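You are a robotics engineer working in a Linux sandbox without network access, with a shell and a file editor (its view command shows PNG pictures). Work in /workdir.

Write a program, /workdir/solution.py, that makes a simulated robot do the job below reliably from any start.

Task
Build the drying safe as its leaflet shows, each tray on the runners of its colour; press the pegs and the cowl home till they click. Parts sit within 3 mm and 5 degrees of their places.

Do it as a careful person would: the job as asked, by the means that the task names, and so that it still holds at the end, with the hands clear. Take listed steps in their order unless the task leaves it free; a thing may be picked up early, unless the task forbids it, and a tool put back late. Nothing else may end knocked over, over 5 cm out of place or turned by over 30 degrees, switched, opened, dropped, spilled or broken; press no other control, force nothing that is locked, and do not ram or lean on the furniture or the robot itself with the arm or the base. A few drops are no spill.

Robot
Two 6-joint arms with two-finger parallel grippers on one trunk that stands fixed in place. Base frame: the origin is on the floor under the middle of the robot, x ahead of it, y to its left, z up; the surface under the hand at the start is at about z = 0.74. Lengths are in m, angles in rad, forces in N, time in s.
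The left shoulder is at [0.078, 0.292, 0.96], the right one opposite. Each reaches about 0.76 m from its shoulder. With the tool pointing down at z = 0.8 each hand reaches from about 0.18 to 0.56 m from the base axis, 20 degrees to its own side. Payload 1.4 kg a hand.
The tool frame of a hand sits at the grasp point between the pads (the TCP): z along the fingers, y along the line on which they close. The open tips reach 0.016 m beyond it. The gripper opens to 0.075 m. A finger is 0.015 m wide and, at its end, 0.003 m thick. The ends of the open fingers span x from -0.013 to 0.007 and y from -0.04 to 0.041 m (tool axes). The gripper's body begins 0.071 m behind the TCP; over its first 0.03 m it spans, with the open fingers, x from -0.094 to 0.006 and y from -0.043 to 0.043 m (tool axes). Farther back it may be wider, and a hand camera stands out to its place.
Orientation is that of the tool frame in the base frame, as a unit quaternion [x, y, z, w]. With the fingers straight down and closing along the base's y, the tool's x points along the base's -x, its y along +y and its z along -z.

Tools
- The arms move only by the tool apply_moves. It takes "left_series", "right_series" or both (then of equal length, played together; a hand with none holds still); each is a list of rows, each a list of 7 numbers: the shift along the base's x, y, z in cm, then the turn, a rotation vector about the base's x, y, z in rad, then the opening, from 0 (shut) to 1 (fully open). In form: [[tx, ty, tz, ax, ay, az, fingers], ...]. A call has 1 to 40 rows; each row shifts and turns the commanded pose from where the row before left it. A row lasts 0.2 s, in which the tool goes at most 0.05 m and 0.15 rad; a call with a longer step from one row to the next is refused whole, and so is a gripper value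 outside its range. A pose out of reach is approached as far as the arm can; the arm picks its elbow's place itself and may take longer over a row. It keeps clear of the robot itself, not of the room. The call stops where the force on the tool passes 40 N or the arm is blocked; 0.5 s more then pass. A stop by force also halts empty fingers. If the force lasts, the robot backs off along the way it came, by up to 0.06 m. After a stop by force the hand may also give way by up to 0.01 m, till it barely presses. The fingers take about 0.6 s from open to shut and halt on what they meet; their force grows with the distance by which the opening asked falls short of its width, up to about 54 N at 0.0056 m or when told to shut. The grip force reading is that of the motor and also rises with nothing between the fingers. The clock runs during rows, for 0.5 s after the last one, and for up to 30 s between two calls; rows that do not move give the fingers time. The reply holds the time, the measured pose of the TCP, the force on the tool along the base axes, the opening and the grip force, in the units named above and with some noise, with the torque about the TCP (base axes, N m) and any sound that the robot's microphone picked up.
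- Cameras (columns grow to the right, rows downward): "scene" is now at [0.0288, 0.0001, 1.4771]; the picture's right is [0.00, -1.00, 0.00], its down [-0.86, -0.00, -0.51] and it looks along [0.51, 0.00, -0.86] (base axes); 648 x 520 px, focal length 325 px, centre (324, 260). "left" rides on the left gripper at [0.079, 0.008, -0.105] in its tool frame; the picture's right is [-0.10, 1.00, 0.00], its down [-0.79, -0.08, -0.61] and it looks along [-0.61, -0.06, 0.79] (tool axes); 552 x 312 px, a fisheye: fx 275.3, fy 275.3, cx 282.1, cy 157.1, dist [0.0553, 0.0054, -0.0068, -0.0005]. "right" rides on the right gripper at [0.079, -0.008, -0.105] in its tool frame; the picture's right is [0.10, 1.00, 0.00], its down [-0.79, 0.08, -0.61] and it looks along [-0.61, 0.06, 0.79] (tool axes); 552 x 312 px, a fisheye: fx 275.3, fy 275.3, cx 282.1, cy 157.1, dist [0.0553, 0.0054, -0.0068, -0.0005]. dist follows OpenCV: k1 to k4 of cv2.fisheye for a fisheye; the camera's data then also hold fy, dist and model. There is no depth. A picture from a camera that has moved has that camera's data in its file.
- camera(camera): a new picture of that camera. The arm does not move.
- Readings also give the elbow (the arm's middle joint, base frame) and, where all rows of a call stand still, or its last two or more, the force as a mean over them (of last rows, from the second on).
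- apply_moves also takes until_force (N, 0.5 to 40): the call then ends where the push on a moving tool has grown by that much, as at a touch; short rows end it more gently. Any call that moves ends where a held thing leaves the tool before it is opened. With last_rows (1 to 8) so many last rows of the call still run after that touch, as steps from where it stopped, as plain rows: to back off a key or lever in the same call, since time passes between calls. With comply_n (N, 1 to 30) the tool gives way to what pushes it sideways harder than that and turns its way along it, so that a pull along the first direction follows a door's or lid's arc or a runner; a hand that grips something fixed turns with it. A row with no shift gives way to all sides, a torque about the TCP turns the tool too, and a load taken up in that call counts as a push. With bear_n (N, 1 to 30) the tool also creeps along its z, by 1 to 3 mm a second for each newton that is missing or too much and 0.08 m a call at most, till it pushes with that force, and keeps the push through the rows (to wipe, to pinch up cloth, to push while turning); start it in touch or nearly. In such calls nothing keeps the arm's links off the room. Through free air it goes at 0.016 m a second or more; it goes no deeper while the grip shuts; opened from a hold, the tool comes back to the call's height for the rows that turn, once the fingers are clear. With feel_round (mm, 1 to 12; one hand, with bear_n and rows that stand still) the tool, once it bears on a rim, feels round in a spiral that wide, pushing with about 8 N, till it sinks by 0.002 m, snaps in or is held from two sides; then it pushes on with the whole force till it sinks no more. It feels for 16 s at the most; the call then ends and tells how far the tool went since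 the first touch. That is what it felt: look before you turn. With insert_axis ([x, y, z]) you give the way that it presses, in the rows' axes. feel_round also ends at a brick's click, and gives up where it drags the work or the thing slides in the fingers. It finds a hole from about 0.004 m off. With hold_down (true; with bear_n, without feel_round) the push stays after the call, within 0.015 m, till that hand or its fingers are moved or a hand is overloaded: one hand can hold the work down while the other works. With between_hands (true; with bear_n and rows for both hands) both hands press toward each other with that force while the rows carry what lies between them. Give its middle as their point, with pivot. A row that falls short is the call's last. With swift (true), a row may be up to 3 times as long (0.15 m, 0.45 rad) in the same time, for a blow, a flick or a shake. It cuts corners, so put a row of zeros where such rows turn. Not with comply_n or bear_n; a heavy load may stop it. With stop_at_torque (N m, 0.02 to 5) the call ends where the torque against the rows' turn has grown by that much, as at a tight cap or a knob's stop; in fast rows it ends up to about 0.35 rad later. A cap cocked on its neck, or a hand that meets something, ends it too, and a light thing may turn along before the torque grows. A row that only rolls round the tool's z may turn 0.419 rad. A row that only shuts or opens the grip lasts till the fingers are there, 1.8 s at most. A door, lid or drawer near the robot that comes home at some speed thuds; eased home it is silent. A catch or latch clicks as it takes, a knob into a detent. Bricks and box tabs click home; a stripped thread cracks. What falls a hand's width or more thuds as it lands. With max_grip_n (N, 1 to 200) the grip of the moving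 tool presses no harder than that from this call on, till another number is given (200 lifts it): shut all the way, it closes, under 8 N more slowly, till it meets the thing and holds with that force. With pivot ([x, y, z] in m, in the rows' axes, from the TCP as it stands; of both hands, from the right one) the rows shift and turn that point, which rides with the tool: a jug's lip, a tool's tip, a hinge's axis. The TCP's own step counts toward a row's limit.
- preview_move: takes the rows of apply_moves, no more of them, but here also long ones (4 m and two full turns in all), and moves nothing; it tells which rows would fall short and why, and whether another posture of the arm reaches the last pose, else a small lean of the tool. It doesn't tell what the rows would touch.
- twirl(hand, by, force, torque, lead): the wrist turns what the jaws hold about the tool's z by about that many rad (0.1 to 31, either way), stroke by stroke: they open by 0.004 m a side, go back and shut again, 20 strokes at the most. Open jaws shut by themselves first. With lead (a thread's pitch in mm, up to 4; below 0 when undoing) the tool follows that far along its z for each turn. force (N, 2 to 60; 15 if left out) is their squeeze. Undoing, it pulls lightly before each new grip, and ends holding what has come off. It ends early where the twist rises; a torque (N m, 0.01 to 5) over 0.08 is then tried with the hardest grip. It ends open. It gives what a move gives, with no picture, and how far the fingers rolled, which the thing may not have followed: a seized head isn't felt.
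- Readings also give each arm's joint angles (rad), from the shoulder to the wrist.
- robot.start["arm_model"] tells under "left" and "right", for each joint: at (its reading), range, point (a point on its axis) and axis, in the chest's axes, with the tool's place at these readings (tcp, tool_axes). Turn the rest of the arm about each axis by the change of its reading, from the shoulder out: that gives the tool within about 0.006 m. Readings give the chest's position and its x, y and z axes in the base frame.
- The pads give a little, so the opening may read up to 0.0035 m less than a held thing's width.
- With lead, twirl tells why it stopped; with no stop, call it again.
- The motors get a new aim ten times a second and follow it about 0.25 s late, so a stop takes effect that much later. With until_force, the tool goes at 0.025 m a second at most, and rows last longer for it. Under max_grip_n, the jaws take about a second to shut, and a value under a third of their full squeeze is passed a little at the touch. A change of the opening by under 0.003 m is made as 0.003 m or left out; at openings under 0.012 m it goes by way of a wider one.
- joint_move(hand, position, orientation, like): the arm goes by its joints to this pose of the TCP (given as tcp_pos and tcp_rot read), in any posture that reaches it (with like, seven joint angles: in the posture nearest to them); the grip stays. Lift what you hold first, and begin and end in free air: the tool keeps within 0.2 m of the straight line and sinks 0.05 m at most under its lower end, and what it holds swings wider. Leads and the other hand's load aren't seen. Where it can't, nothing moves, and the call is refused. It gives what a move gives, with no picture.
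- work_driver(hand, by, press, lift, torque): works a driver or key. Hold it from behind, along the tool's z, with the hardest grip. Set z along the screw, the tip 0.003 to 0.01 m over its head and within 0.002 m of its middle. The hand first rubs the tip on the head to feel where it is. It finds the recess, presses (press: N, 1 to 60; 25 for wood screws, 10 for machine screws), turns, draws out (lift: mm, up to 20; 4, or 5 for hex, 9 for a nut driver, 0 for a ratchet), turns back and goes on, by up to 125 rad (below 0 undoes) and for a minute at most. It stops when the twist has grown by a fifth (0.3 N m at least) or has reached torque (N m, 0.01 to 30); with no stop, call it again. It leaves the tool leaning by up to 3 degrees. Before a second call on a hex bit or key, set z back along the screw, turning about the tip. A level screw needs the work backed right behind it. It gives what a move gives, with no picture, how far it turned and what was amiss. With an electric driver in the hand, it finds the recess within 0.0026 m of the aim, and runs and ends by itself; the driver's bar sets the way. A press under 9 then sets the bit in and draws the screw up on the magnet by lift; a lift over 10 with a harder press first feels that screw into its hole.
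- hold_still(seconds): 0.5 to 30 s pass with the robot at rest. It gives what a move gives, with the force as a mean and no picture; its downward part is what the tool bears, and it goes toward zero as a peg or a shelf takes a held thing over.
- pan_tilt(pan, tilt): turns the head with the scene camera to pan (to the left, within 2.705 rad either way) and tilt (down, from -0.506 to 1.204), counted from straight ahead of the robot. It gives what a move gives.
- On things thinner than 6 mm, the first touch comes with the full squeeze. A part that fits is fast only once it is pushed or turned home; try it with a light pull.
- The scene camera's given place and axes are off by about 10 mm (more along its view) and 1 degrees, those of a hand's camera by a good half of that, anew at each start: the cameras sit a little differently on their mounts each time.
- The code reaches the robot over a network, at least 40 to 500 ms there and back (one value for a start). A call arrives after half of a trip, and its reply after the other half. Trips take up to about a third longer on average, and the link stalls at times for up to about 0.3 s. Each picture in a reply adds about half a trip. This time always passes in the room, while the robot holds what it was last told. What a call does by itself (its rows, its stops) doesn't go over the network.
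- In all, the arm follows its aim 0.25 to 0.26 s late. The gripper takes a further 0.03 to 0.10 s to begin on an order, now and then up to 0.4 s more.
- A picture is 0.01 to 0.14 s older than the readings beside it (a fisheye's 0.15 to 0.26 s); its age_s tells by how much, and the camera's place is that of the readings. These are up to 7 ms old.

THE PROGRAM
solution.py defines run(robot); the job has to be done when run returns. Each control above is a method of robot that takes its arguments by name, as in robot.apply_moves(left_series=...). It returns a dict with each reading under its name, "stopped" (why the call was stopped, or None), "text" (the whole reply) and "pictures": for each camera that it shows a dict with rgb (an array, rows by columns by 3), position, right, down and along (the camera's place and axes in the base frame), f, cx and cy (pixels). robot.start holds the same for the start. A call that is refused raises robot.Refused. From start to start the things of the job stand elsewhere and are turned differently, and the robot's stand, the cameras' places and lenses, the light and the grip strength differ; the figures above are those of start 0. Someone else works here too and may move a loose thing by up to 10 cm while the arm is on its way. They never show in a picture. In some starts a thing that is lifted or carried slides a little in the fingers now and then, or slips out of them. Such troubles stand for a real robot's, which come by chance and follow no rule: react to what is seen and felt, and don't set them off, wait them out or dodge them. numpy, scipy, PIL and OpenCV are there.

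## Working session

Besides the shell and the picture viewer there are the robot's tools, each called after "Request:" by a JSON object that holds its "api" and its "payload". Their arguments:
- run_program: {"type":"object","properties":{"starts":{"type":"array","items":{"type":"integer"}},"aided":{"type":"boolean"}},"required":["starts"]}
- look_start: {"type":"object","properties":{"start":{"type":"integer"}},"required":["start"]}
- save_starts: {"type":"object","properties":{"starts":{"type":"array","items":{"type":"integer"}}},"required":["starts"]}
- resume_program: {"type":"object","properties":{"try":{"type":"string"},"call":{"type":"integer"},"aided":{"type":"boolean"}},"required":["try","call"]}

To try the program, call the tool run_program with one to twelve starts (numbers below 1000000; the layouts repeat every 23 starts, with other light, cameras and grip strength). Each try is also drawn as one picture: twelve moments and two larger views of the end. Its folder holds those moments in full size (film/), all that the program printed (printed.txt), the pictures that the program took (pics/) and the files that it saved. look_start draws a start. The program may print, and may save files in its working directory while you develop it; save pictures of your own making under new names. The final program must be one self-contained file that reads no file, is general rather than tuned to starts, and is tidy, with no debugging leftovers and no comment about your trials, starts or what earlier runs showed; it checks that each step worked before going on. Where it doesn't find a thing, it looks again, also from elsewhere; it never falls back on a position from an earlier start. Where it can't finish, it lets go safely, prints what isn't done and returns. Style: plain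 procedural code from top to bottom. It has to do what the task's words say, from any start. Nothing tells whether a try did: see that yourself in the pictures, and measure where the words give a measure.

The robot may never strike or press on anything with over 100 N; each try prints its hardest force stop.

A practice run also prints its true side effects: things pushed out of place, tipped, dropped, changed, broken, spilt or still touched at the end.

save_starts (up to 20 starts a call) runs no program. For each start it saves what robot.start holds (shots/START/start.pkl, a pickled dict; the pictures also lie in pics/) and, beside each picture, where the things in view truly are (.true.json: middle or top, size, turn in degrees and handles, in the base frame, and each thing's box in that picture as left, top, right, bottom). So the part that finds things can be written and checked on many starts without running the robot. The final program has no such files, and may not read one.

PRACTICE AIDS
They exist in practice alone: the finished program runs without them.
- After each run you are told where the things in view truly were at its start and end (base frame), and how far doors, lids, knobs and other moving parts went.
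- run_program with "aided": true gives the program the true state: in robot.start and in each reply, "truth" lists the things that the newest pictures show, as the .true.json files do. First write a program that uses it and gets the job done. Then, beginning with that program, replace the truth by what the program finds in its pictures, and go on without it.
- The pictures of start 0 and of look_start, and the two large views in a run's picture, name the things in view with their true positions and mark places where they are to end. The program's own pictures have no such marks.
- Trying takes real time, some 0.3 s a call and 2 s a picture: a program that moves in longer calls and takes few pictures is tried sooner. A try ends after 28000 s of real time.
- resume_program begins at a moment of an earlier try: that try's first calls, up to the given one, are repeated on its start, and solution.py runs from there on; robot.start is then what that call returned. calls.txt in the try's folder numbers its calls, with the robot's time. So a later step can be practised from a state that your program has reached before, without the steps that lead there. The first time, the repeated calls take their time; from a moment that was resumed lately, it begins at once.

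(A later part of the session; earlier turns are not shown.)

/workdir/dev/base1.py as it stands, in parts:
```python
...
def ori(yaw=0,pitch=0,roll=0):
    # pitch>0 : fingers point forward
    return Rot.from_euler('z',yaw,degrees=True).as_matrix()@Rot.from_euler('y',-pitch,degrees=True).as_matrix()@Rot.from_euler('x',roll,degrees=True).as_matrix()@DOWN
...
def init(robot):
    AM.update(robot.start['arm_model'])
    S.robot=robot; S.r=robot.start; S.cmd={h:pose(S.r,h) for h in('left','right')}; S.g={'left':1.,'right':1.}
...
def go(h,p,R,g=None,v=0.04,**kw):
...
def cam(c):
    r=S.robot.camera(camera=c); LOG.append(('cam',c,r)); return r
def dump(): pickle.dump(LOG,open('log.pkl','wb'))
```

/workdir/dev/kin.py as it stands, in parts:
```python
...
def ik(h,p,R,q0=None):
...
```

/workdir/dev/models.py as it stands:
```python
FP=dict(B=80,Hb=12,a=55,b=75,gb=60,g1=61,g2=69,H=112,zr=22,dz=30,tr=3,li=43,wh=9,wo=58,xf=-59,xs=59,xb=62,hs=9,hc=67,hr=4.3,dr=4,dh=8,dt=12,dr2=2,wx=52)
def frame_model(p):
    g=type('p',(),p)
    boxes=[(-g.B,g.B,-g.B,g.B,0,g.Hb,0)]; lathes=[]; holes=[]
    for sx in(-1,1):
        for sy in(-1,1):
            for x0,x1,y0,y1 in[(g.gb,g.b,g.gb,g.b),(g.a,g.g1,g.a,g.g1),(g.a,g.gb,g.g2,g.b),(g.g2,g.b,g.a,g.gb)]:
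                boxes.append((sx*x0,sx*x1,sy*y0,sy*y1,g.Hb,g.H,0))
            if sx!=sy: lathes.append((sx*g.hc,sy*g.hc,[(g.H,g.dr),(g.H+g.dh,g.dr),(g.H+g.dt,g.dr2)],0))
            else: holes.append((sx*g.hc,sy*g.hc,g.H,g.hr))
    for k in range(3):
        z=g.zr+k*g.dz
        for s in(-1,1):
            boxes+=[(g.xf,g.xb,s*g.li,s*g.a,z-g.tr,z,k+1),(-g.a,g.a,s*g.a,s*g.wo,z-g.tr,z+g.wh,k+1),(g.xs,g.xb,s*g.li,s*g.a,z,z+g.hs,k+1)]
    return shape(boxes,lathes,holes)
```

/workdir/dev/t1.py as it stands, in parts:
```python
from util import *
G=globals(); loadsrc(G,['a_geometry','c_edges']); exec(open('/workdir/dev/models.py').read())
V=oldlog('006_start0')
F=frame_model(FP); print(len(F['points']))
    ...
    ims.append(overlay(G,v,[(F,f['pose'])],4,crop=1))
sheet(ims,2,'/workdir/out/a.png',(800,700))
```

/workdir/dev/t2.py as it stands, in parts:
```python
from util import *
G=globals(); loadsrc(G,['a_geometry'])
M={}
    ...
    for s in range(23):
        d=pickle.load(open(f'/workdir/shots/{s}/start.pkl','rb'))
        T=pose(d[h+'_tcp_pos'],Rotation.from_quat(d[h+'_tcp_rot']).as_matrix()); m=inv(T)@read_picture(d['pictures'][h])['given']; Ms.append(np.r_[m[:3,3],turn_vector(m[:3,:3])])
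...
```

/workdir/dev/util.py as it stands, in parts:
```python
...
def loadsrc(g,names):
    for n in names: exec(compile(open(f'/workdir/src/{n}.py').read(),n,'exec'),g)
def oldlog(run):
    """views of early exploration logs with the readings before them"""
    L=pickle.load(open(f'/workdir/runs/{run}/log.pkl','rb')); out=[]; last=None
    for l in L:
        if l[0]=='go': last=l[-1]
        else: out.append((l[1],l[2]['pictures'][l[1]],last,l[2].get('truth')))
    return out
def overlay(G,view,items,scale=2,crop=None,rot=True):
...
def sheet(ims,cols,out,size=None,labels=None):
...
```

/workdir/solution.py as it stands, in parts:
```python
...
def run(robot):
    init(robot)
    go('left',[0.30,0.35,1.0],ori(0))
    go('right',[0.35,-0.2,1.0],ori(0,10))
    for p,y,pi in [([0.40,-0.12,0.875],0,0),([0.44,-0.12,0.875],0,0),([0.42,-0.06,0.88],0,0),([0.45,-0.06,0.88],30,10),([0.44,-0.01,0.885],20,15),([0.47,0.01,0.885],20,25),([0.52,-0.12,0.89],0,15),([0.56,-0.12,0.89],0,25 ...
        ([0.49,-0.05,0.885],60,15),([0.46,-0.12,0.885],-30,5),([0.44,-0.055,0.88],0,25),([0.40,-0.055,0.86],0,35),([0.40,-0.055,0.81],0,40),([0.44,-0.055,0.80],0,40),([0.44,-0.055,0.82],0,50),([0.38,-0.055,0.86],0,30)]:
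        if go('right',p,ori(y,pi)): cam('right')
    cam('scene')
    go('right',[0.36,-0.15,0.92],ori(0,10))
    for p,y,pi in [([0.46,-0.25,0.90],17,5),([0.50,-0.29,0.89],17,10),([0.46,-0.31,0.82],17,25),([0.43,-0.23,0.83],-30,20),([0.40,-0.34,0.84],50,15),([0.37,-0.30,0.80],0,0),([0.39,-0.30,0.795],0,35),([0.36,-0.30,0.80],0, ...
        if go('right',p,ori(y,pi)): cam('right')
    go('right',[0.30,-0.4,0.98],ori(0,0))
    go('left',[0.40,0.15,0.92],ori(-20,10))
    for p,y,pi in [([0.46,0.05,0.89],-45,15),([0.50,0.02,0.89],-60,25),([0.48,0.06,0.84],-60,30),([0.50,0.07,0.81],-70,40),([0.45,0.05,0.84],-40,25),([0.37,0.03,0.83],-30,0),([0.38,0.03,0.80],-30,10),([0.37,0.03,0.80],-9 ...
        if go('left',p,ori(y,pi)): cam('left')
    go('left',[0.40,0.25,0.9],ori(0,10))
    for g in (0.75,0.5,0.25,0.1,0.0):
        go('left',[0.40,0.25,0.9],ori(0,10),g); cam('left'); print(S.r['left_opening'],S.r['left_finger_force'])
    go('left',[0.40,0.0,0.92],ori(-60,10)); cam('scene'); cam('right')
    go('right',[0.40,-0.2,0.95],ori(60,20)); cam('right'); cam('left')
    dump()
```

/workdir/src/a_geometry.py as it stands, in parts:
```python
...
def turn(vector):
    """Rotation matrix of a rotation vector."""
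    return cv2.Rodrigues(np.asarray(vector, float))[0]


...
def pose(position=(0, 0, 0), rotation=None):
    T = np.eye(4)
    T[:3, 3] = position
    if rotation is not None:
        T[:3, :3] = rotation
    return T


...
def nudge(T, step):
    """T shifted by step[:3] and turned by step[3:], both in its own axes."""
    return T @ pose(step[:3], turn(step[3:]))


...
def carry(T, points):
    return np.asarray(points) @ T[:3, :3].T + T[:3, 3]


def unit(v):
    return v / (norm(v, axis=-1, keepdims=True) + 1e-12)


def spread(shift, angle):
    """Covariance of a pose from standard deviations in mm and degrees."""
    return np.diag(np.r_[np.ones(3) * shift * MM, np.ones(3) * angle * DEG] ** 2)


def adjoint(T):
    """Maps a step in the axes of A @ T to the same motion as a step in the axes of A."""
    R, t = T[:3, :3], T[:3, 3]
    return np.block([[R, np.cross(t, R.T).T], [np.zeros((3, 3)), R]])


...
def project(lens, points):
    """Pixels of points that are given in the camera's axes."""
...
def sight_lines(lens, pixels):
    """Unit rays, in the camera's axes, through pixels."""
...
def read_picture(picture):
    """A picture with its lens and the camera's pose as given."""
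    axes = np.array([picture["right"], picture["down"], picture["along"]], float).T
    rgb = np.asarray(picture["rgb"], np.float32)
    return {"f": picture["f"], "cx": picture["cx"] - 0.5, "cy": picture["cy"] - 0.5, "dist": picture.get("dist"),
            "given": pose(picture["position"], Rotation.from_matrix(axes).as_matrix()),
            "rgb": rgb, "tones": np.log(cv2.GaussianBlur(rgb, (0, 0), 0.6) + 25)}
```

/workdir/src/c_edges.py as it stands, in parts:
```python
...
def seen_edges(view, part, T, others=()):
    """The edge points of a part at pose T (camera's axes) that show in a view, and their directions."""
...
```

```bash
cd /workdir/dev; cat > ba.py <<'E'
# generic bundle adjustment of model parameters. obs: dict(view, cam=key, items=[(modelname, objkey or None)])
from util import *
from scipy.spatial import cKDTree
def param_jac(G,fn,p,free,eye,pts,al,cache):
    """d point / d param by nearest neighbours"""
    D=np.zeros((len(pts),3,len(free)))
    for k,n in enumerate(free):
        if (fn,n) not in cache:
            q=dict(p); q[n]+=0.02; cache[fn,n]=fn(q)
        P,A,_=G['outlines'](cache[fn,n],eye)
        d,i=cKDTree(np.c_[P,np.abs(A)*0.01]).query(np.c_[pts,np.abs(al)*0.01])
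        dv=P[i]-pts; dv-=al*(dv*al).sum(1,keepdims=True)
        dv[np.linalg.norm(dv,axis=1)>0.1e-3]=0
        D[:,:,k]=dv/0.02
    return D
def matches(G,view,T,pts,al,width):
    px,nr,jac=G['edge_geometry'](view,T,pts,al)
    off,firm=G['edge_peaks'](view,px,nr,int(max(5,2.5*width)))
    like=firm*np.exp(-0.5*(off/width)**2); b=like.argmax(1); r=np.arange(len(pts))
    return like[r,b],off[r,b],jac
E
cat >> models.py <<'E'
GP=dict(xn=3,tx=-3,ty=2,f1x=-6,f1z=10,f2x=-25,f2z=-22,f3x=-43,f3z=-50,o1y=3.5,o1z=2,o2y=7,o2z=-15,o3y=22,o3z=-45,o4y=24.5,o4z=-51,o5y=24.5,sz=-62,bx=-40,ox1=2,ox2=2,rz=-59,by=24.5,tz=16)
def finger_lines(p):
    g=type('p',(),p)
    return [[(g.xn,g.ty,g.tz),(g.ox1,g.o1y,g.o1z),(g.ox2,g.o2y,g.o2z),(g.xn,g.o3y,g.o3z),(g.xn,g.o4y,g.o4z),(g.xn,g.o5y,g.sz),(g.bx,g.by,g.sz)],
            [(g.xn,g.ty,g.tz),(g.xn,0,g.tz),(g.tx,0,g.tz),(g.f1x,0,g.f1z),(g.f2x,0,g.f2z),(g.f3x,0,g.f3z)],[(g.xn,0,0),(g.xn,0,-48)]]
def wire(lines,step=1.0):
    P=[];A=[]
    for l in lines:
        l=np.array(l,float)*MM
        for a,b in zip(l[:-1],l[1:]):
            n=max(2,int(round(norm(b-a)/(step*MM)/3))*3); s=((np.arange(n)+.5)/n)[:,None]; P.append(a+s*(b-a)); A.append(np.tile(unit(b-a),(n,1)))
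    P=np.vstack(P);A=np.vstack(A)
    return {'low':np.zeros((0,3)),'high':np.zeros((0,3)),'lathes':[],'points':P,'along':A,'out':0*P}
def finger_model(p,opening):
    L=[]
    for s in(-1,1):
        L+=[(np.array(l,float)+[0,opening*500,0])*[1,s,1] for l in finger_lines(p)]
    return wire(L)
MOUNT={'left':pose(np.array([79.13,7.88,-105.41])*MM,turn(np.array([-28.42,-31.37,91.78])*DEG)),'right':pose(np.array([79.2,-7.73,-104.04])*MM,turn(np.array([-30.56,-27.7,81.1])*DEG))}
E
cat > t3.py <<'E'
from ba import *
G=globals(); loadsrc(G,['a_geometry','c_edges']); exec(open('/workdir/dev/models.py').read())
obs=[]
for s in range(23):
    d=pickle.load(open(f'/workdir/shots/{s}/start.pkl','rb'))
    for h in('left','right'): obs.append((read_picture(d['pictures'][h]),(s,h),d[h+'_opening']))
V=oldlog('006_start0')
for i,(c,p,r,_) in enumerate(V):
    if c!='scene' and (i%5==0 or r[c+'_opening']<0.07) and r[c+'_opening']>0.015: obs.append((read_picture(p),(0,c),r[c+'_opening']))
keys=sorted({o[1] for o in obs}); p=dict(GP); free=[k for k in p if k not in('tz','f1z','f2z','f3z','o1z','bx','rz')]
def prior(h):  # covariance of the tool pose in camera axes from the mount's error
    A=adjoint(MOUNT[h]); return A@spread(3.5,0.5)@A.T
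T={}
for rnd in range(3):
    for v,k,o in obs[:46]:
        T[k]=fit(v,finger_model(p,o),inv(MOUNT[k[1]]),prior(k[1]))['pose']
    for width in (2,1.5,1.2,1,.8,.8):
        n=6*len(keys)+len(free); H=np.zeros((n,n)); b=np.zeros(n); fns={}; cache={}; Q=[]
        for v,k,o in obs:
            o=round(o,3); fn=fns.setdefault(o,lambda q,o=o:finger_model(q,o))
            pts,al=seen_edges(v,fn(p),T[k]); w,r,jac=matches(G,v,T[k],pts,al,width); Q.append(w.mean())
            Jp=np.einsum('na,nak->nk',jac[:,:3],param_jac(G,fn,p,free,inv(T[k])[:3,3],pts,al,cache))
            idx=np.r_[6*keys.index(k)+np.arange(6),6*len(keys)+np.arange(len(free))]; Jf=np.c_[jac,Jp]; w=w*(0.3 if o>0.07 else 2)
            H[np.ix_(idx,idx)]+=(Jf.T*w)@Jf; b[idx]+=(Jf.T*w)@r
        for i,k in enumerate(keys):
            Wt=inv(prior(k[1])); s=slice(6*i,6*i+6); H[s,s]+=Wt; b[s]+=Wt@gap(T[k],inv(MOUNT[k[1]]))
        H[-len(free):,-len(free):]+=np.eye(len(free))*0.5
        x=np.linalg.solve(H,b)
        for i,k in enumerate(keys): T[k]=nudge(T[k],x[6*i:6*i+6])
        for i,k in enumerate(free): p[k]+=x[6*len(keys)+i]
    print({k:round(float(x),1) for k,x in p.items()},np.mean(Q),np.min(Q))
for h in('left','right'):
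    E=np.array([gap(MOUNT[h],inv(T[k])) for k in keys if k[1]==h]); Et=np.array([np.r_[inv(T[k])[:3,3]-MOUNT[h][:3,3]] for k in keys if k[1]==h]); print(h,E.mean(0)*[1e3,1e3,1e3,57,57,57],E.std(0)*[1e3,1e3,1e3,57,57,57],Et.mean(0)*1e3,Et.std(0)*1e3,Et[0]*1e3)
pickle.dump((p,T),open('/workdir/out/fing.pkl','wb'))
sheet([overlay(G,v,[(finger_model(p,o),T[k])],3,crop=1) for v,k,o in (obs[5],obs[14],obs[-2],obs[-1])],2,'/workdir/out/a.png',(800,480))
E
time python3 t3.py
```

```text
{'xn': 3.1, 'tx': 2.9, 'ty': 0.8, 'f1x': -4.5, 'f1z': 10.0, 'f2x': -26.3, 'f2z': -22.0, 'f3x': -44.3, 'f3z': -50.0, 'o1y': 2.3, 'o1z': 2.0, 'o2y': 5.1, 'o2z': -8.1, 'o3y': 20.9, 'o3z': -46.3, 'o4y': 24.4, 'o4z': -48.3, 'o5y': 25.4, 'sz': -60.5, 'bx': -40.0, 'ox1': 4.5, 'ox2': 2.9, 'rz': -59.0, 'by': 25.2, 'tz': 16.0} 0.3266467296476182 0.18320038730914773
{'xn': 3.4, 'tx': 6.7, 'ty': 0.9, 'f1x': -4.2, 'f1z': 10.0, 'f2x': -26.1, 'f2z': -22.0, 'f3x': -44.3, 'f3z': -50.0, 'o1y': 2.2, 'o1z': 2.0, 'o2y': 4.6, 'o2z': -7.3, 'o3y': 21.5, 'o3z': -47.2, 'o4y': 24.4, 'o4z': -47.5, 'o5y': 25.8, 'sz': -59.8, 'bx': -40.0, 'ox1': 5.3, 'ox2': 3.8, 'rz': -59.0, 'by': 25.6, 'tz': 16.0} 0.32772256840415853 0.19550930099664865
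{'xn': 3.5, 'tx': 9.7, 'ty': 1.0, 'f1x': -4.2, 'f1z': 10.0, 'f2x': -26.0, 'f2z': -22.0, 'f3x': -44.2, 'f3z': -50.0, 'o1y': 2.3, 'o1z': 2.0, 'o2y': 4.6, 'o2z': -6.9, 'o3y': 21.6, 'o3z': -47.1, 'o4y': 24.5, 'o4z': -46.6, 'o5y': 26.0, 'sz': -59.6, 'bx': -40.0, 'ox1': 5.3, 'ox2': 3.8, 'rz': -59.0, 'by': 25.7, 'tz': 16.0} 0.32509468230935823 0.19386967571752292
left [-1.66 -0.65 -0.02  0.16  0.1   0.33] [3.85 3.52 4.5  0.25 0.3  0.31] [ 0.69 -1.6   0.38] [3.08 3.89 4.78] [ 1.15  1.72 -0.18]
right [ 1.5   0.79  0.29 -0.06  0.06 -0.11] [3.54 3.38 4.48 0.29 0.33 0.23] [-0.66  1.57 -0.25] [4.08 3.48 3.91] [-4.23  7.24  2.54]
real	0m36.530s
user	0m52.750s
sys	0m0.982s
```

View /workdir/out/a.png

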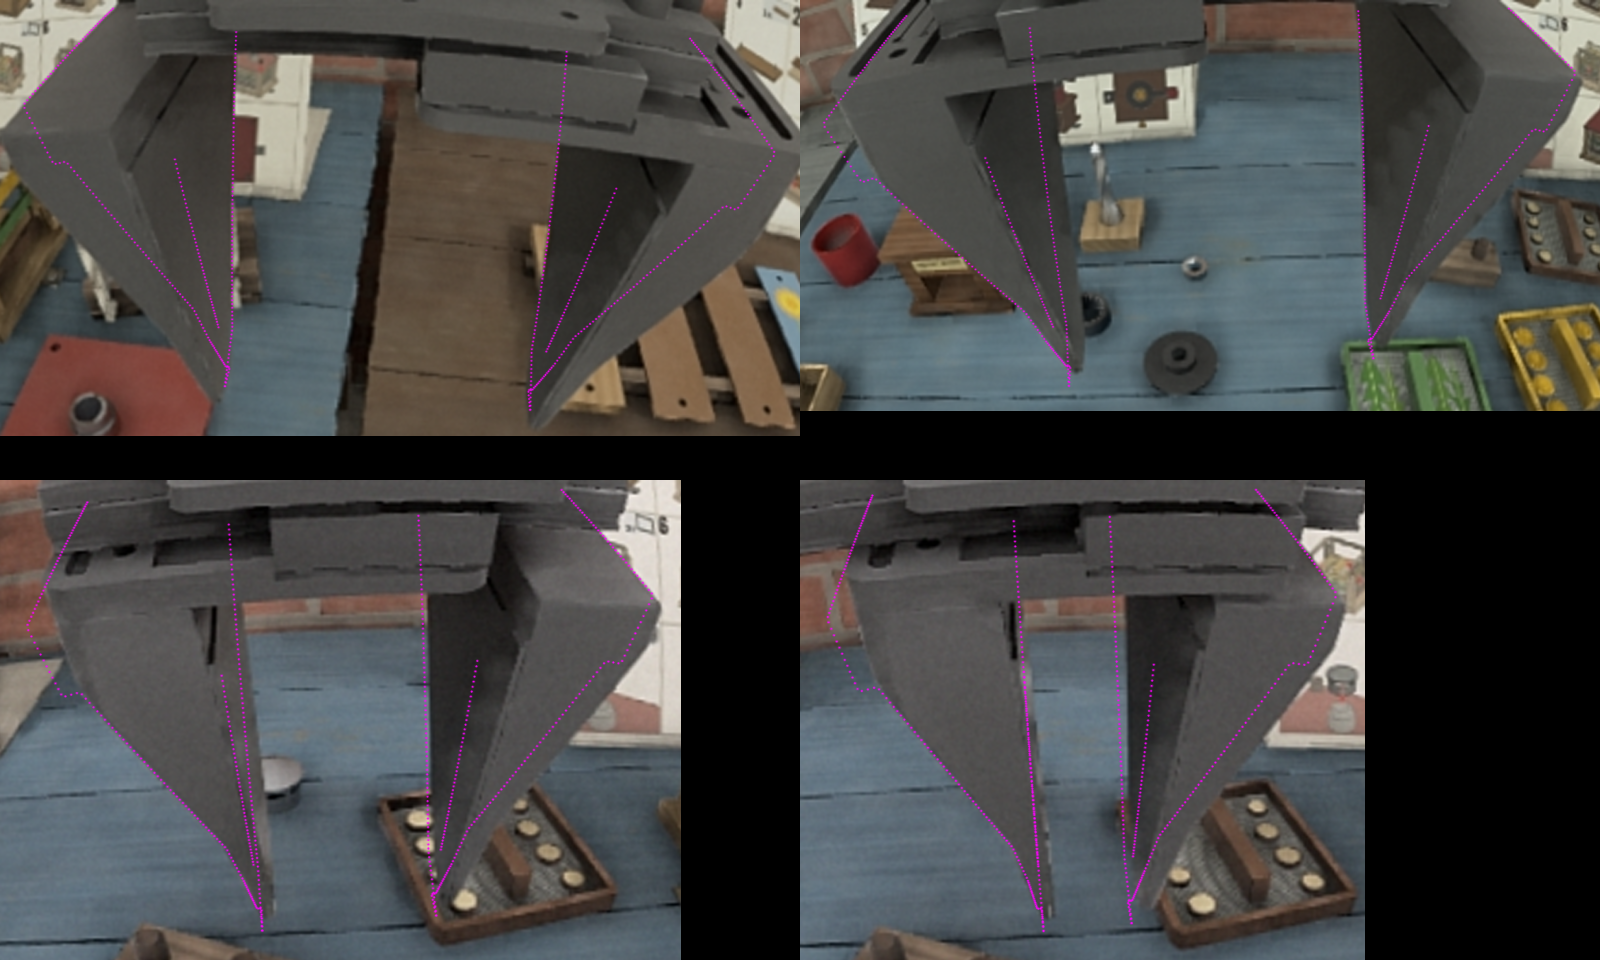

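```bash
cd /workdir
cat dev/base1.py > solution.py; cat >> solution.py <<'E'
def run(robot):
    init(robot)
    for h,s in(('left',1),('right',-1)):
        for p,y,pi in [([0.36,s*0.36,0.95],0,15),([0.48,s*0.30,0.97],-s*10,60),([0.50,s*0.25,0.93],-s*25,45),([0.44,s*0.25,0.92],s*5,25)]:
            go(h,p,ori(y,pi))
            for g in (1,0.6,0.3,0.08):
                go(h,p,ori(y,pi),g); cam(h)
        go(h,[0.33,s*0.35,0.98],ori(0,10),1.0)
    h='right'; p=np.array([0.47,-0.07,0.93]); R=ori(10,25)
    go(h,p,R,0.08); cam(h)
    for a in range(3):
        for d in (4,8,7,6,5,4,2,0,-4,-8,-7,-6,-5,-4,-2,0):
            go(h,p+np.eye(3)[a]*d/1000,R)
            if d in(8,-8,0,4,-4): cam(h)
    dump()
E
```

```text
(no output)
```

Request:
{"api": "run_program", "payload": {"starts": [0]}}

```text
start 0: the program ran to its end; ended at 154 s after 148 calls; force stops 0; side effects: none; picture: runs/007_start0/film.png
truly, at the start (base frame, m): mesh screen middle [0.538, -0.227, 0.799], turned 17.0 degrees; mesh screen middle [0.549, -0.261, 0.799], turned 17.0 degrees; mesh screen middle [0.56, -0.296, 0.799], turned 17.0 degrees; mesh screen middle [0.57, -0.33, 0.799], turned 17.0 degrees; root drying tray middle [0.577, 0.158, 0.751], turned -80.0 degrees; leaf drying tray middle [0.353, 0.312, 0.751], turned -113.0 degrees; flower drying tray middle [0.37, 0.026, 0.751], turned -120.0 degrees; safe roof middle [0.357, -0.304, 0.757], turned -91.0 degrees; roof peg middle [0.494, 0.338, 0.76], turned -111.0 degrees; roof peg middle [0.477, 0.294, 0.76], turned -111.0 degrees; vent cowl middle [0.648, 0.286, 0.755], turned -84.0 degrees; peg block middle [0.485, 0.316, 0.751], turned -111.0 degrees; top board middle [0.537, -0.62, 0.76], turned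 0.0 degrees; screen stand middle [0.554, -0.279, 0.758], turned -73.0 degrees; corrugated card middle [0.537, -0.706, 0.756], turned 0.0 degrees
truly, at the end (base frame, m): mesh screen middle [0.538, -0.227, 0.799], turned 17.0 degrees; mesh screen middle [0.549, -0.261, 0.799], turned 17.0 degrees; mesh screen middle [0.56, -0.296, 0.799], turned 17.0 degrees; mesh screen middle [0.57, -0.33, 0.799], turned 17.0 degrees; root drying tray middle [0.577, 0.158, 0.751], turned -80.0 degrees; leaf drying tray middle [0.353, 0.312, 0.751], turned -113.0 degrees; flower drying tray middle [0.37, 0.026, 0.751], turned -120.0 degrees; safe roof middle [0.357, -0.304, 0.757], turned -91.0 degrees; roof peg middle [0.494, 0.338, 0.76], turned -111.0 degrees; roof peg middle [0.477, 0.294, 0.76], turned -111.0 degrees; vent cowl middle [0.648, 0.286, 0.755], turned -84.0 degrees; peg block middle [0.485, 0.316, 0.751], turned -111.0 degrees; screen stand middle [0.554, -0.279, 0.758], turned -73.0 degrees; hopper lid middle [0.412, 0.515, 0.749], turned -90.0 degrees; drying safe leaflet middle [0.782, -0.118, 0.873], turned -94.0 degrees; spacer ring middle [0.512, 0.505, 0.744], turned -90.0 degrees
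7 -0.07  0.93] err [-0.4  1.9 -1.5] [-0.2  0.5  0.1] None [1.4, 2.3, 0.8] [] 119.0
right go [ 0.47  -0.074  0.93 ] err [ 0.4  1.1 -0.9] [-0.3  0.4  0.1] None [1.5, 1.4, 0.8] [] 120.7
right go [ 0.47  -0.078  0.93 ] err [ 0.   1.4 -1. ] [-0.4  0.4 -0.1] None [1.1, 0.7, 0.6] [] 122.5
right go [ 0.47  -0.077  0.93 ] err [ 0.   0.4 -1.1] [-0.4  0.4 -0.1] None [0.8, 0.8, -0.4] [] 124.2
right go [ 0.47  -0.076  0.93 ] err [-0.3 -0.1 -1.3] [-0.4  0.4 -0.1] None [-1.1, -0.3, -1.1] [] 125.3
right go [ 0.47  -0.075  0.93 ] err [-0.5 -0.4 -0.9] [-0.4  0.4  0. ] None [-0.7, -1.2, -0.7] [] 126.5
right go [ 0.47  -0.074  0.93 ] err [-0.6 -0.3  0.2] [-0.3  0.2  0.2] None [2.0, 1.4, -0.5] [] 127.6
right go [ 0.47  -0.072  0.93 ] err [-0.3 -1.7  0.3] [-0.3  0.2  0.2] None [-4.2, -2.4, -1.6] [] 129.3
right go [ 0.47 -0.07  0.93] err [ 0.1 -0.4  1.9] [-0.  -0.1  0.1] None [-3.3, -4.0, -1.8] [] 130.4
right go [ 0.47  -0.07   0.934] err [ 0.  -0.6  1.4] [-0.  -0.1  0.2] None [0.3, -0.3, 0.6] [] 132.2
right go [ 0.47  -0.07   0.938] err [ 0.3 -0.5  0.4] [-0.  -0.1  0.2] None [-1.3, -1.0, -1.0] [] 133.9
right go [ 0.47  -0.07   0.937] err [ 0.3 -0.4  1.5] [-0.  -0.1  0.2] None [-1.4, 0.0, -0.6] [] 135.6
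right go [ 0.47  -0.07   0.936] err [ 0.3 -0.3  2.4] [-0.  -0.1  0.2] None [-1.0, -0.8, -0.9] [] 136.7
right go [ 0.47  -0.07   0.935] err [ 0.3 -0.3  3.4] [-0.  -0.1  0.2] None [-0.1, -0.3, -0.3] [] 137.8
right go [ 0.47  -0.07   0.934] err [ 0.6 -0.1  4.4] [-0.  -0.1  0.2] None [0.0, -0.9, -0.5] [] 139.0
right go [ 0.47  -0.07   0.932] err [-0.2 -0.1  4. ] [-0.  -0.1  0.2] None [0.1, -0.1, 1.1] [] 140.7
right go [ 0.47 -0.07  0.93] err [0.1 0.2 4.5] [ 0.1 -0.   0.1] None [0.9, 0.4, 0.1] [] 141.8
right go [ 0.47  -0.07   0.926] err [0.4 0.3 4.8] [ 0.1 -0.2  0.1] None [0.6, -0.1, 0.7] [] 143.6
right go [ 0.47  -0.07   0.922] err [0.3 0.5 4.7] [ 0.1 -0.   0.1] None [0.2, 0.8, 1.2] [] 145.3
right go [ 0.47  -0.07   0.923] err [0. 0. 3.] [-0.  -0.1  0.1] None [-3.0, -1.3, -1.0] [] 147.1
right go [ 0.47  -0.07   0.924] err [0.  0.1 2.3] [ 0.1 -0.   0.1] None [0.2, 0.2, -0.2] [] 148.2
right go [ 0.47  -0.07   0.925] err [-0.2  0.3  1.7] [-0.  -0.1  0.1] None [-0.9, -0.9, -0.8] [] 149.3
right go [ 0.47  -0.07   0.926] err [-0.1  0.1  0.8] [ 0.1 -0.   0.1] None [0.4, -0.4, 0.4] [] 150.4
right go [ 0.47  -0.07   0.928] err [-0.3  0.4  0.8] [-0.   0.1  0.1] None [-1.3, -1.1, -0.5] [] 152.2
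right go [ 0.47 -0.07  0.93] err [-0.6 -0.2 -0.5] [-0.   0.2  0.1] None [-1.9, -0.6, -0.5] [] 153.3
```

```bash
cd /workdir/dev; cat > t4.py <<'E'
from util import *
import kin
import matplotlib
E
python3 -c "import matplotlib" 2>&1; cat > t4.py <<'E'
from util import *
import kin
L=[l for l in pickle.load(open('/workdir/runs/007_start0/log.pkl','rb')) if l[0]=='go']
prev=None
for l in L[-49:]:
    _,h,p,R,r=l; qm=np.array(r[h+'_joint angles'])[kin.J]; pm=np.array(r[h+'_tcp_pos']); Rm=kin.Rot.from_quat(r[h+'_tcp_rot']).as_matrix()
    qc=kin.ik(h,p,R,qm)[0]
    if prev is not None: print(np.round((p-[0.47,-0.07,0.93])*1000).astype(int),'dq',np.round((qc-prev)*1000).astype(int),'lag',np.round((qc-qm)*1000).astype(int),'e',np.round((pm-p)*1000,1))
    prev=qc
E
python3 t4.py; cat > t2.py <<'E'
from util import *
V=oldlog('007_start0'); ims=[]
for k0 in (0,16):
  for j in (0,2):
    A=np.array([V[k0+4*i+j][1]['rgb'][::-1,::-1][:215,80:480] for i in range(4)]).astype(np.float32)
    A=np.log(A+20); ch=A-A.mean(-1,keepdims=True); c=np.sqrt((ch**2).sum(-1)).mean(0)+0.3*np.abs(A.mean(-1)-4.5).mean(0)
    ims.append(cv2.resize((c*600).clip(0,255).astype(np.uint8),None,fx=1.5,fy=1.5))
sheet(ims,2,'/workdir/out/a.png')
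E
python3 t2.py
```

```text
Traceback (most recent call last):
  File "<string>", line 1, in <module>
    import matplotlib
ModuleNotFoundError: No module named 'matplotlib'
[4 0 0] dq [ -5  15 -23   8  -2  -4] lag [-3  4 -1 -5  1 -1] e [-1.7  0.6  1.1]
[8 0 0] dq [ -4  15 -24   8  -2  -4] lag [-6  4  3 -9 -1 -3] e [-2.2  1.4  1.7]
[7 0 0] dq [ 1 -4  6 -2  0  1] lag [-3  0  9 -9  0 -2] e [-1.1  1.   1.9]
[6 0 0] dq [ 1 -4  6 -2  0  1] lag [-4 -4 10 -9  0 -1] e [-0.7  1.3  1.3]
[5 0 0] dq [ 1 -4  6 -2  0  1] lag [ -1  -7  10 -10   1   0] e [-0.2  0.3 -0.2]
[4 0 0] dq [ 1 -4  6 -2  0  1] lag [ -2 -10  15 -12   1   1] e [ 0.   0.9 -1.2]
[2 0 0] dq [ 2 -7 12 -4  1  2] lag [  0 -12  15 -12   2   1] e [ 0.1  0.9 -1.1]
[0 0 0] dq [ 2 -7 11 -4  1  2] lag [  0 -11  11 -11   3   3] e [ 0.   0.2 -1.9]
[-4  0  0] dq [  5 -14  22  -7   2   4] lag [  1  -7  13 -13   5   5] e [ 0.5 -0.4 -0.5]
[-8  0  0] dq [  5 -14  22  -7   2   4] lag [  0 -12  15 -13   5   4] e [ 0.   0.8 -1. ]
[-7  0  0] dq [-1  4 -5  2  0 -1] lag [  1  -8   9 -11   4   3] e [-0.4  0.  -1.3]
[-6  0  0] dq [-1  4 -5  2  0 -1] lag [ 0 -5  4 -9  4  2] e [-1.4  0.2 -1.2]
[-5  0  0] dq [-1  4 -5  2  0 -1] lag [ 1 -1  0 -8  3  1] e [-1.7 -0.2 -0.7]
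[-4  0  0] dq [-1  4 -6  2  0 -1] lag [ 0  0  6 -6  3  0] e [-0.4  0.4  1.3]
[-2  0  0] dq [ -2   7 -11   4  -1  -2] lag [-2  3  3 -5  2 -2] e [-0.8  1.1  2. ]
[0 0 0] dq [ -2   7 -11   4  -1  -2] lag [-4  3  1 -4  1 -2] e [-1.1  1.4  1.2]
[0 4 0] dq [  8   9 -14   6   3   7] lag [ 1  2  5 -4  4  2] e [0.2 0.7 2.4]
[0 8 0] dq [  8   9 -15   6   3   7] lag [ 1  4 -1 -1  5  3] e [-0.5 -0.1  1.4]
[0 7 0] dq [-2 -2  4 -2 -1 -2] lag [ 0  2  3 -2  4  2] e [-0.5  0.9  1.7]
[0 6 0] dq [-2 -2  4 -2 -1 -2] lag [ 0  0  7 -4  4  0] e [-0.3  1.5  1.7]
[0 5 0] dq [-2 -2  4 -2 -1 -2] lag [-2 -2 10 -6  3 -2] e [0.3 2.  1.7]
[0 4 0] dq [-2 -2  4 -2 -1 -2] lag [-3 -5 14 -7  2 -4] e [0.5 2.3 1.4]
[0 2 0] dq [-4 -5  7 -3 -2 -4] lag [ -3  -7  16 -10   3  -1] e [0.4 2.1 0.6]
[0 0 0] dq [-4 -5  7 -3 -2 -4] lag [ -4 -12  15 -13  -1  -4] e [-0.4  1.9 -1.5]
[ 0 -4  0] dq [-8 -9 14 -6 -3 -7] lag [ -3 -11  15 -12  -2  -2] e [ 0.4  1.1 -0.9]
[ 0 -8  0] dq [-8 -9 14 -6 -3 -7] lag [ -4 -11  16 -14  -3  -4] e [ 0.   1.4 -1. ]
[ 0 -7  0] dq [ 2  2 -3  1  1  2] lag [ -2  -8  13 -12  -3  -3] e [ 0.   0.4 -1.1]
[ 0 -6  0] dq [ 2  2 -3  1  1  2] lag [ -2  -8   9 -11  -2  -1] e [-0.3 -0.1 -1.3]
[ 0 -5  0] dq [ 2  2 -3  1  1  2] lag [-1 -4  6 -9 -1  1] e [-0.5 -0.4 -0.9]
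[ 0 -4  0] dq [ 2  2 -3  2  1  2] lag [-1 -2  5 -8 -2  3] e [-0.6 -0.3  0.2]
[ 0 -2  0] dq [ 4  4 -7  3  2  4] lag [ 3  1  1 -5  1  6] e [-0.3 -1.7  0.3]
[0 0 0] dq [ 4  5 -7  3  2  4] lag [ 2  1  4 -4  1  3] e [ 0.1 -0.4  1.9]
[0 0 4] dq [  0  -1 -14  15   0   0] lag [ 2  2  2 -4  3  3] e [ 0.  -0.6  1.4]
[0 0 8] dq [  0  -1 -15  15   0   0] lag [ 2  1  1 -1  1  3] e [ 0.3 -0.5  0.4]
[0 0 7] dq [ 0  0  4 -4  0  0] lag [ 2  1  5 -5  1  3] e [ 0.3 -0.4  1.5]
[0 0 6] dq [ 0  0  4 -4  0  0] lag [ 2  2  9 -9  1  3] e [ 0.3 -0.3  2.4]
[0 0 5] dq [ 0  0  4 -4  0  0] lag [  2   0  13 -12   1   3] e [ 0.3 -0.3  3.4]
[0 0 4] dq [ 0  0  4 -4  0  0] lag [  2   0  16 -14   1   3] e [ 0.6 -0.1  4.4]
[0 0 2] dq [ 0  0  7 -8  0  0] lag [  0   3  12 -15   1   3] e [-0.2 -0.1  4. ]
[0 0 0] dq [ 0  1  7 -8  0  0] lag [  0   1  15 -14   1   2] e [0.1 0.2 4.5]
[ 0  0 -4] dq [  0   1  14 -15   0   0] lag [  0   2  12 -12   1   3] e [0.4 0.3 4.8]
[ 0  0 -8] dq [  0   2  14 -15   0   0] lag [  0   3  14 -15   1   2] e [0.3 0.5 4.7]
[ 0  0 -7] dq [ 0  0 -3  4  0  0] lag [  0   2   9 -11   1   2] e [0. 0. 3.]
[ 0  0 -6] dq [ 0  0 -3  4  0  0] lag [ 0  2  5 -7  1  2] e [0.  0.1 2.3]
[ 0  0 -5] dq [ 0  0 -3  4  0  0] lag [ 0  2  6 -6  1  2] e [-0.2  0.3  1.7]
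[ 0  0 -4] dq [ 0  0 -3  4  0  0] lag [ 0  1  0 -2  3  2] e [-0.1  0.1  0.8]
[ 0  0 -2] dq [ 0 -1 -7  8  0  0] lag [ 0  1  4 -4  1  2] e [-0.3  0.4  0.8]
[0 0 0] dq [ 0 -1 -7  8  0  0] lag [ 0  0  0 -2  1  2] e [-0.6 -0.2 -0.5]
```

View /workdir/out/a.png

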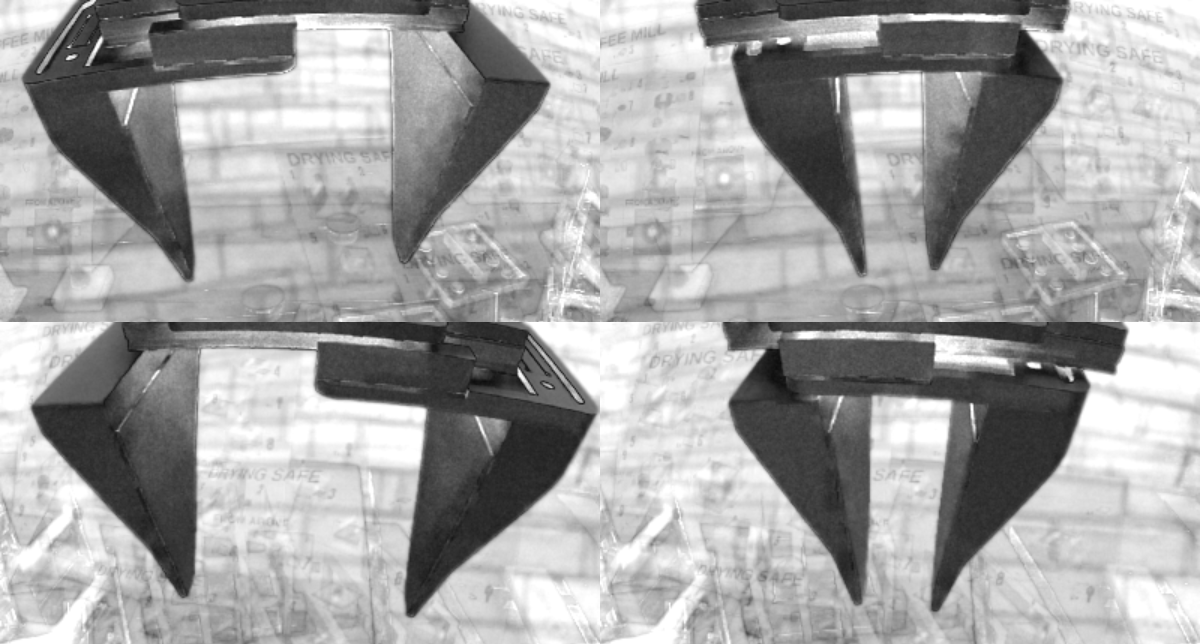

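```bash
cd /workdir/dev; cat > t2.py <<'E'
from util import *
from scipy.optimize import least_squares
G=globals(); loadsrc(G,['a_geometry','c_edges']); exec(open('/workdir/dev/models.py').read())
V=oldlog('007_start0'); v=read_picture(V[0][1]); print([V[i][2][V[i][0]+'_opening'] for i in (0,1,2,3,16,18)])
D={('left',.075):{'A':[(190,280),(140,220),(52,136),(24,81),(193,258)],'B':[(403,262),(447,197),(537,110),(549,84),(393,242)]},
('left',.0225):{'A':[(262,274),(235,226),(148,120),(134,57),None],'B':[(335,269),(366,215),(452,107),(461,80),(324,245)]},
('right',.075):{'B':[(186,275),(146,230),(42,114),(33,84),(194,255)],'A':[(413,293),(455,240),(568,142),(598,88),(407,272)]},
('right',.0225):{'B':[(258,282),(232,240),(138,112),(129,82),None],'A':[(336,288),(362,245),(468,122),(489,55),None]}}
P0=np.array([(3,1,16),(3,5,-10),(3,24,-47),(3,25,-61),(-4,0,10)]*2,float)
def res(x):
    P=x[12:].reshape(2,5,3)*MM; r=[]
    for (h,o),d in D.items():
        i=h=='right'; M=nudge(MOUNT[h],x[6*i:6*i+6]*np.r_[[MM]*3,[DEG]*3])
        for f,pts in d.items():
            s=(1 if f=='A' else -1)*(-1 if i else 1)
            for k,p in enumerate(pts):
                if p: 
                    q=(P[int(f=='B'),k]+[0,o/2,0])*[1,s,1]; u=project(v,carry(inv(M),q)); r+=list((np.array([551,311])-u-[p[0]/1.5+80,p[1]/1.5])*(0.3 if k in(1,2,4) else 1))
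    return np.r_[r,x[:12]/np.tile([3.5]*3+[.5]*3,2),(P[0,:]-P[1,:])[[0,1,4]].ravel()*2000,(P[0,0,2]-0.016)*3000,P[0,4,1]*3000]
s=least_squares(res,np.r_[np.zeros(12),P0.ravel()]); print(s.cost,s.x[:12]); print(s.x[12:].reshape(10,3)); 
for i,h in enumerate(('left','right')):
    M=nudge(MOUNT[h],s.x[6*i:6*i+6]*np.r_[[MM]*3,[DEG]*3]); print((M-MOUNT[h])[:3,3]*1000)
    if i==0:
        def ray(p): return M[:3,:3]@sight_lines(v,np.array([551-p[0]/1.5-80,311-p[1]/1.5],float))
        for n,p,a,y in [('farA',(175,83),1,37.5),('farB',(390,30),1,-37.5),('farB',(392,140),1,-37.5),('topB',(470,8),1,-37.5-s.x[12:].reshape(10,3)[8,1]),('topA',(84,0),1,37.5+s.x[12:].reshape(10,3)[3,1]),('rack',(175,82),0,4),('rack',(285,72),0,4),('rack',(296,55),0,4),('body',(300,30),0,4),('body',(466,30),0,4)]:
            r=ray(p);o=M[:3,3]*1000; print(n,o+r*(y-o[a])/r[a])
pickle.dump(s.x,open('/workdir/out/f0.pkl','wb'))
E
python3 t2.py
```

```text
[0.075, 0.045, 0.023, 0.006, 0.075, 0.023]
37.81854134241637 [ 2.53 -0.09 -4.98  0.36  0.73  0.53  4.67  2.82  1.8  -0.38  0.14 -0.28]
[[  4.65   1.81  16.04]
 [  7.77   7.13 -16.74]
 [  1.49  24.82 -52.  ]
 [  3.65  23.42 -69.62]
 [ -3.57  -0.    14.82]
 [  4.9    1.81  16.31]
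 [  8.06   7.17 -16.53]
 [  5.31  26.11 -52.3 ]
 [  3.85  27.05 -59.62]
 [ -3.57  -0.06  14.83]]
[ 2.86  2.83 -3.88]
farA [-43.96  37.5  -33.86]
farB [-47.54 -37.5  -47.71]
farB [-27.24 -37.5  -14.48]
topB [-45.22 -64.55 -58.38]
topA [-45.64  60.92 -68.08]
rack [  4.    27.25 -62.83]
rack [  4.     3.61 -62.85]
rack [  4.     1.26 -66.85]
body [  4.     0.47 -72.57]
body [  4.   -35.83 -72.85]
[-2.86  4.97 -0.3 ]
```

```bash
cd /workdir/dev; python3 - <<'E'
s=open('models.py').read()
a=s.index('GP=dict'); b=s.index('def wire')
s=s[:a]+'''GP=dict(tz=16,tx=4.5,ty=1.8,ix=-3.5,iz=13,fx=-45,fz=-40,mx=-20,mz=-5,kx=6,ky=7,kz=-16,jx=5,jy=3.6,jz=0,ax=3,ay=24.8,az=-51.5,asx=3.6,asy=23.4,asz=-69.5,bx=5,by=26,bz=-52,bsx=4,bsy=27,bsz=-59.6,btz=-58.4,atz=-68,rz=-62.8,afx=-40,afz=-29)
def finger_lines(p):
    g=type('p',(),p)
    tip=[(g.kx,g.ky,g.kz),(g.jx,g.jy,g.jz),(g.tx,g.ty,g.tz),(g.tx,0,g.tz),(g.ix,0,g.iz),(g.mx,0,g.mz)]
    A=[[(-40,g.asy,g.atz),(g.asx,g.asy,g.asz),(g.ax,g.ay,g.az)]+tip+[(g.afx,0,g.afz)],[(g.asx,-11,g.rz),(g.asx,-33,g.rz)]]
    B=[[(-40,g.bsy,g.btz),(g.bsx,g.bsy,g.bsz),(g.bx,g.by,g.bz)]+tip+[(g.fx,0,g.fz)]]
    return A,B
'''+s[b:]
a=s.index('def finger_model'); b=s.index('MOUNT=')
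s=s[:a]+'''def finger_model(p,opening,h):
    L=[]; A,B=finger_lines(p); m=1 if h=='left' else -1
    if opening<0.07: A=[A[0][1:7]]; B=[B[0][1:-1]]
    for s,ls in((m,A),(-m,B)):
        L+=[(np.array(l,float)+[0,opening*500,0])*[1,s,1] for l in ls]
    return wire(L)
'''+s[b:]
open('models.py','w').write(s)
s=open('t3.py').read()
s=s.replace("V=oldlog('006_start0')","V=oldlog('007_start0')[:32]").replace("(i%5==0 or r[c+'_opening']<0.07) and ","")
s=s.replace("('tz','f1z','f2z','f3z','o1z','bx','rz')","('tz','fz','mz','afz','jz')").replace("finger_model(p,o)","finger_model(p,o,k[1])").replace("fns.setdefault(o,lambda q,o=o:finger_model(q,o))","fns.setdefault((o,k[1]),lambda q,o=o,h=k[1]:finger_model(q,o,h))")
s=s.replace("    for width in (2,","    if rnd==0:\n        x=pickle.load(open('/workdir/out/f0.pkl','rb'))\n        for i,h in enumerate(('left','right')): T[0,h]=inv(nudge(MOUNT[h],x[6*i:6*i+6]*np.r_[[MM]*3,[DEG]*3]))\n    for width in (2,")
s=s.replace("obs[:46]","obs[2*(rnd>0):46]").replace("spread(3.5,0.5)","spread(3.5,0.4)")
open('t3.py','w').write(s)
E
time python3 t3.py
```

```text
{'tz': 16.0, 'tx': 5.9, 'ty': 2.6, 'ix': -5.9, 'iz': 15.8, 'fx': -45.1, 'fz': -40.0, 'mx': -22.1, 'mz': -5.0, 'kx': 6.0, 'ky': 7.4, 'kz': -10.7, 'jx': 5.7, 'jy': 5.6, 'jz': 0.0, 'ax': 5.4, 'ay': 23.8, 'az': -49.0, 'asx': 3.4, 'asy': 25.0, 'asz': -65.7, 'bx': 6.2, 'by': 25.0, 'bz': -52.5, 'bsx': 6.1, 'bsy': 25.1, 'bsz': -60.3, 'btz': -60.4, 'atz': -65.5, 'rz': -60.5, 'afx': -35.6, 'afz': -29.0} 0.6428651287619394 0.2830540760843709
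{'tz': 16.0, 'tx': 6.0, 'ty': 2.6, 'ix': -5.6, 'iz': 16.1, 'fx': -45.2, 'fz': -40.0, 'mx': -22.3, 'mz': -5.0, 'kx': 6.3, 'ky': 7.3, 'kz': -11.1, 'jx': 5.8, 'jy': 5.6, 'jz': 0.0, 'ax': 5.7, 'ay': 23.6, 'az': -49.5, 'asx': 3.8, 'asy': 24.7, 'asz': -66.0, 'bx': 6.3, 'by': 25.0, 'bz': -52.9, 'bsx': 5.7, 'bsy': 25.4, 'bsz': -60.5, 'btz': -60.5, 'atz': -65.8, 'rz': -61.2, 'afx': -35.4, 'afz': -29.0} 0.7118568196260138 0.28783888240871314
{'tz': 16.0, 'tx': 6.2, 'ty': 2.6, 'ix': -5.4, 'iz': 16.1, 'fx': -45.1, 'fz': -40.0, 'mx': -22.1, 'mz': -5.0, 'kx': 6.5, 'ky': 7.3, 'kz': -11.1, 'jx': 6.0, 'jy': 5.6, 'jz': 0.0, 'ax': 5.9, 'ay': 23.6, 'az': -49.5, 'asx': 4.0, 'asy': 24.7, 'asz': -66.1, 'bx': 6.5, 'by': 25.0, 'bz': -52.9, 'bsx': 5.9, 'bsy': 25.4, 'bsz': -60.5, 'btz': -60.6, 'atz': -65.8, 'rz': -61.3, 'afx': -35.2, 'afz': -29.0} 0.7172918966705907 0.5575413157454925
left [ 0.24 -0.56 -1.76  0.03  0.06  0.12] [4.11 3.75 6.86 0.26 0.19 0.27] [ 1.49  0.39 -1.05] [5.16 4.16 5.84] [ 3.33  3.83 -2.8 ]
right [-0.27  1.4   0.61 -0.05  0.04 -0.02] [4.11 3.67 6.55 0.23 0.19 0.21] [-1.5  -0.13 -0.38] [4.87 4.15 5.68] [-2.4   3.91  0.16]
real	0m35.307s
user	0m49.869s
sys	0m0.987s
```

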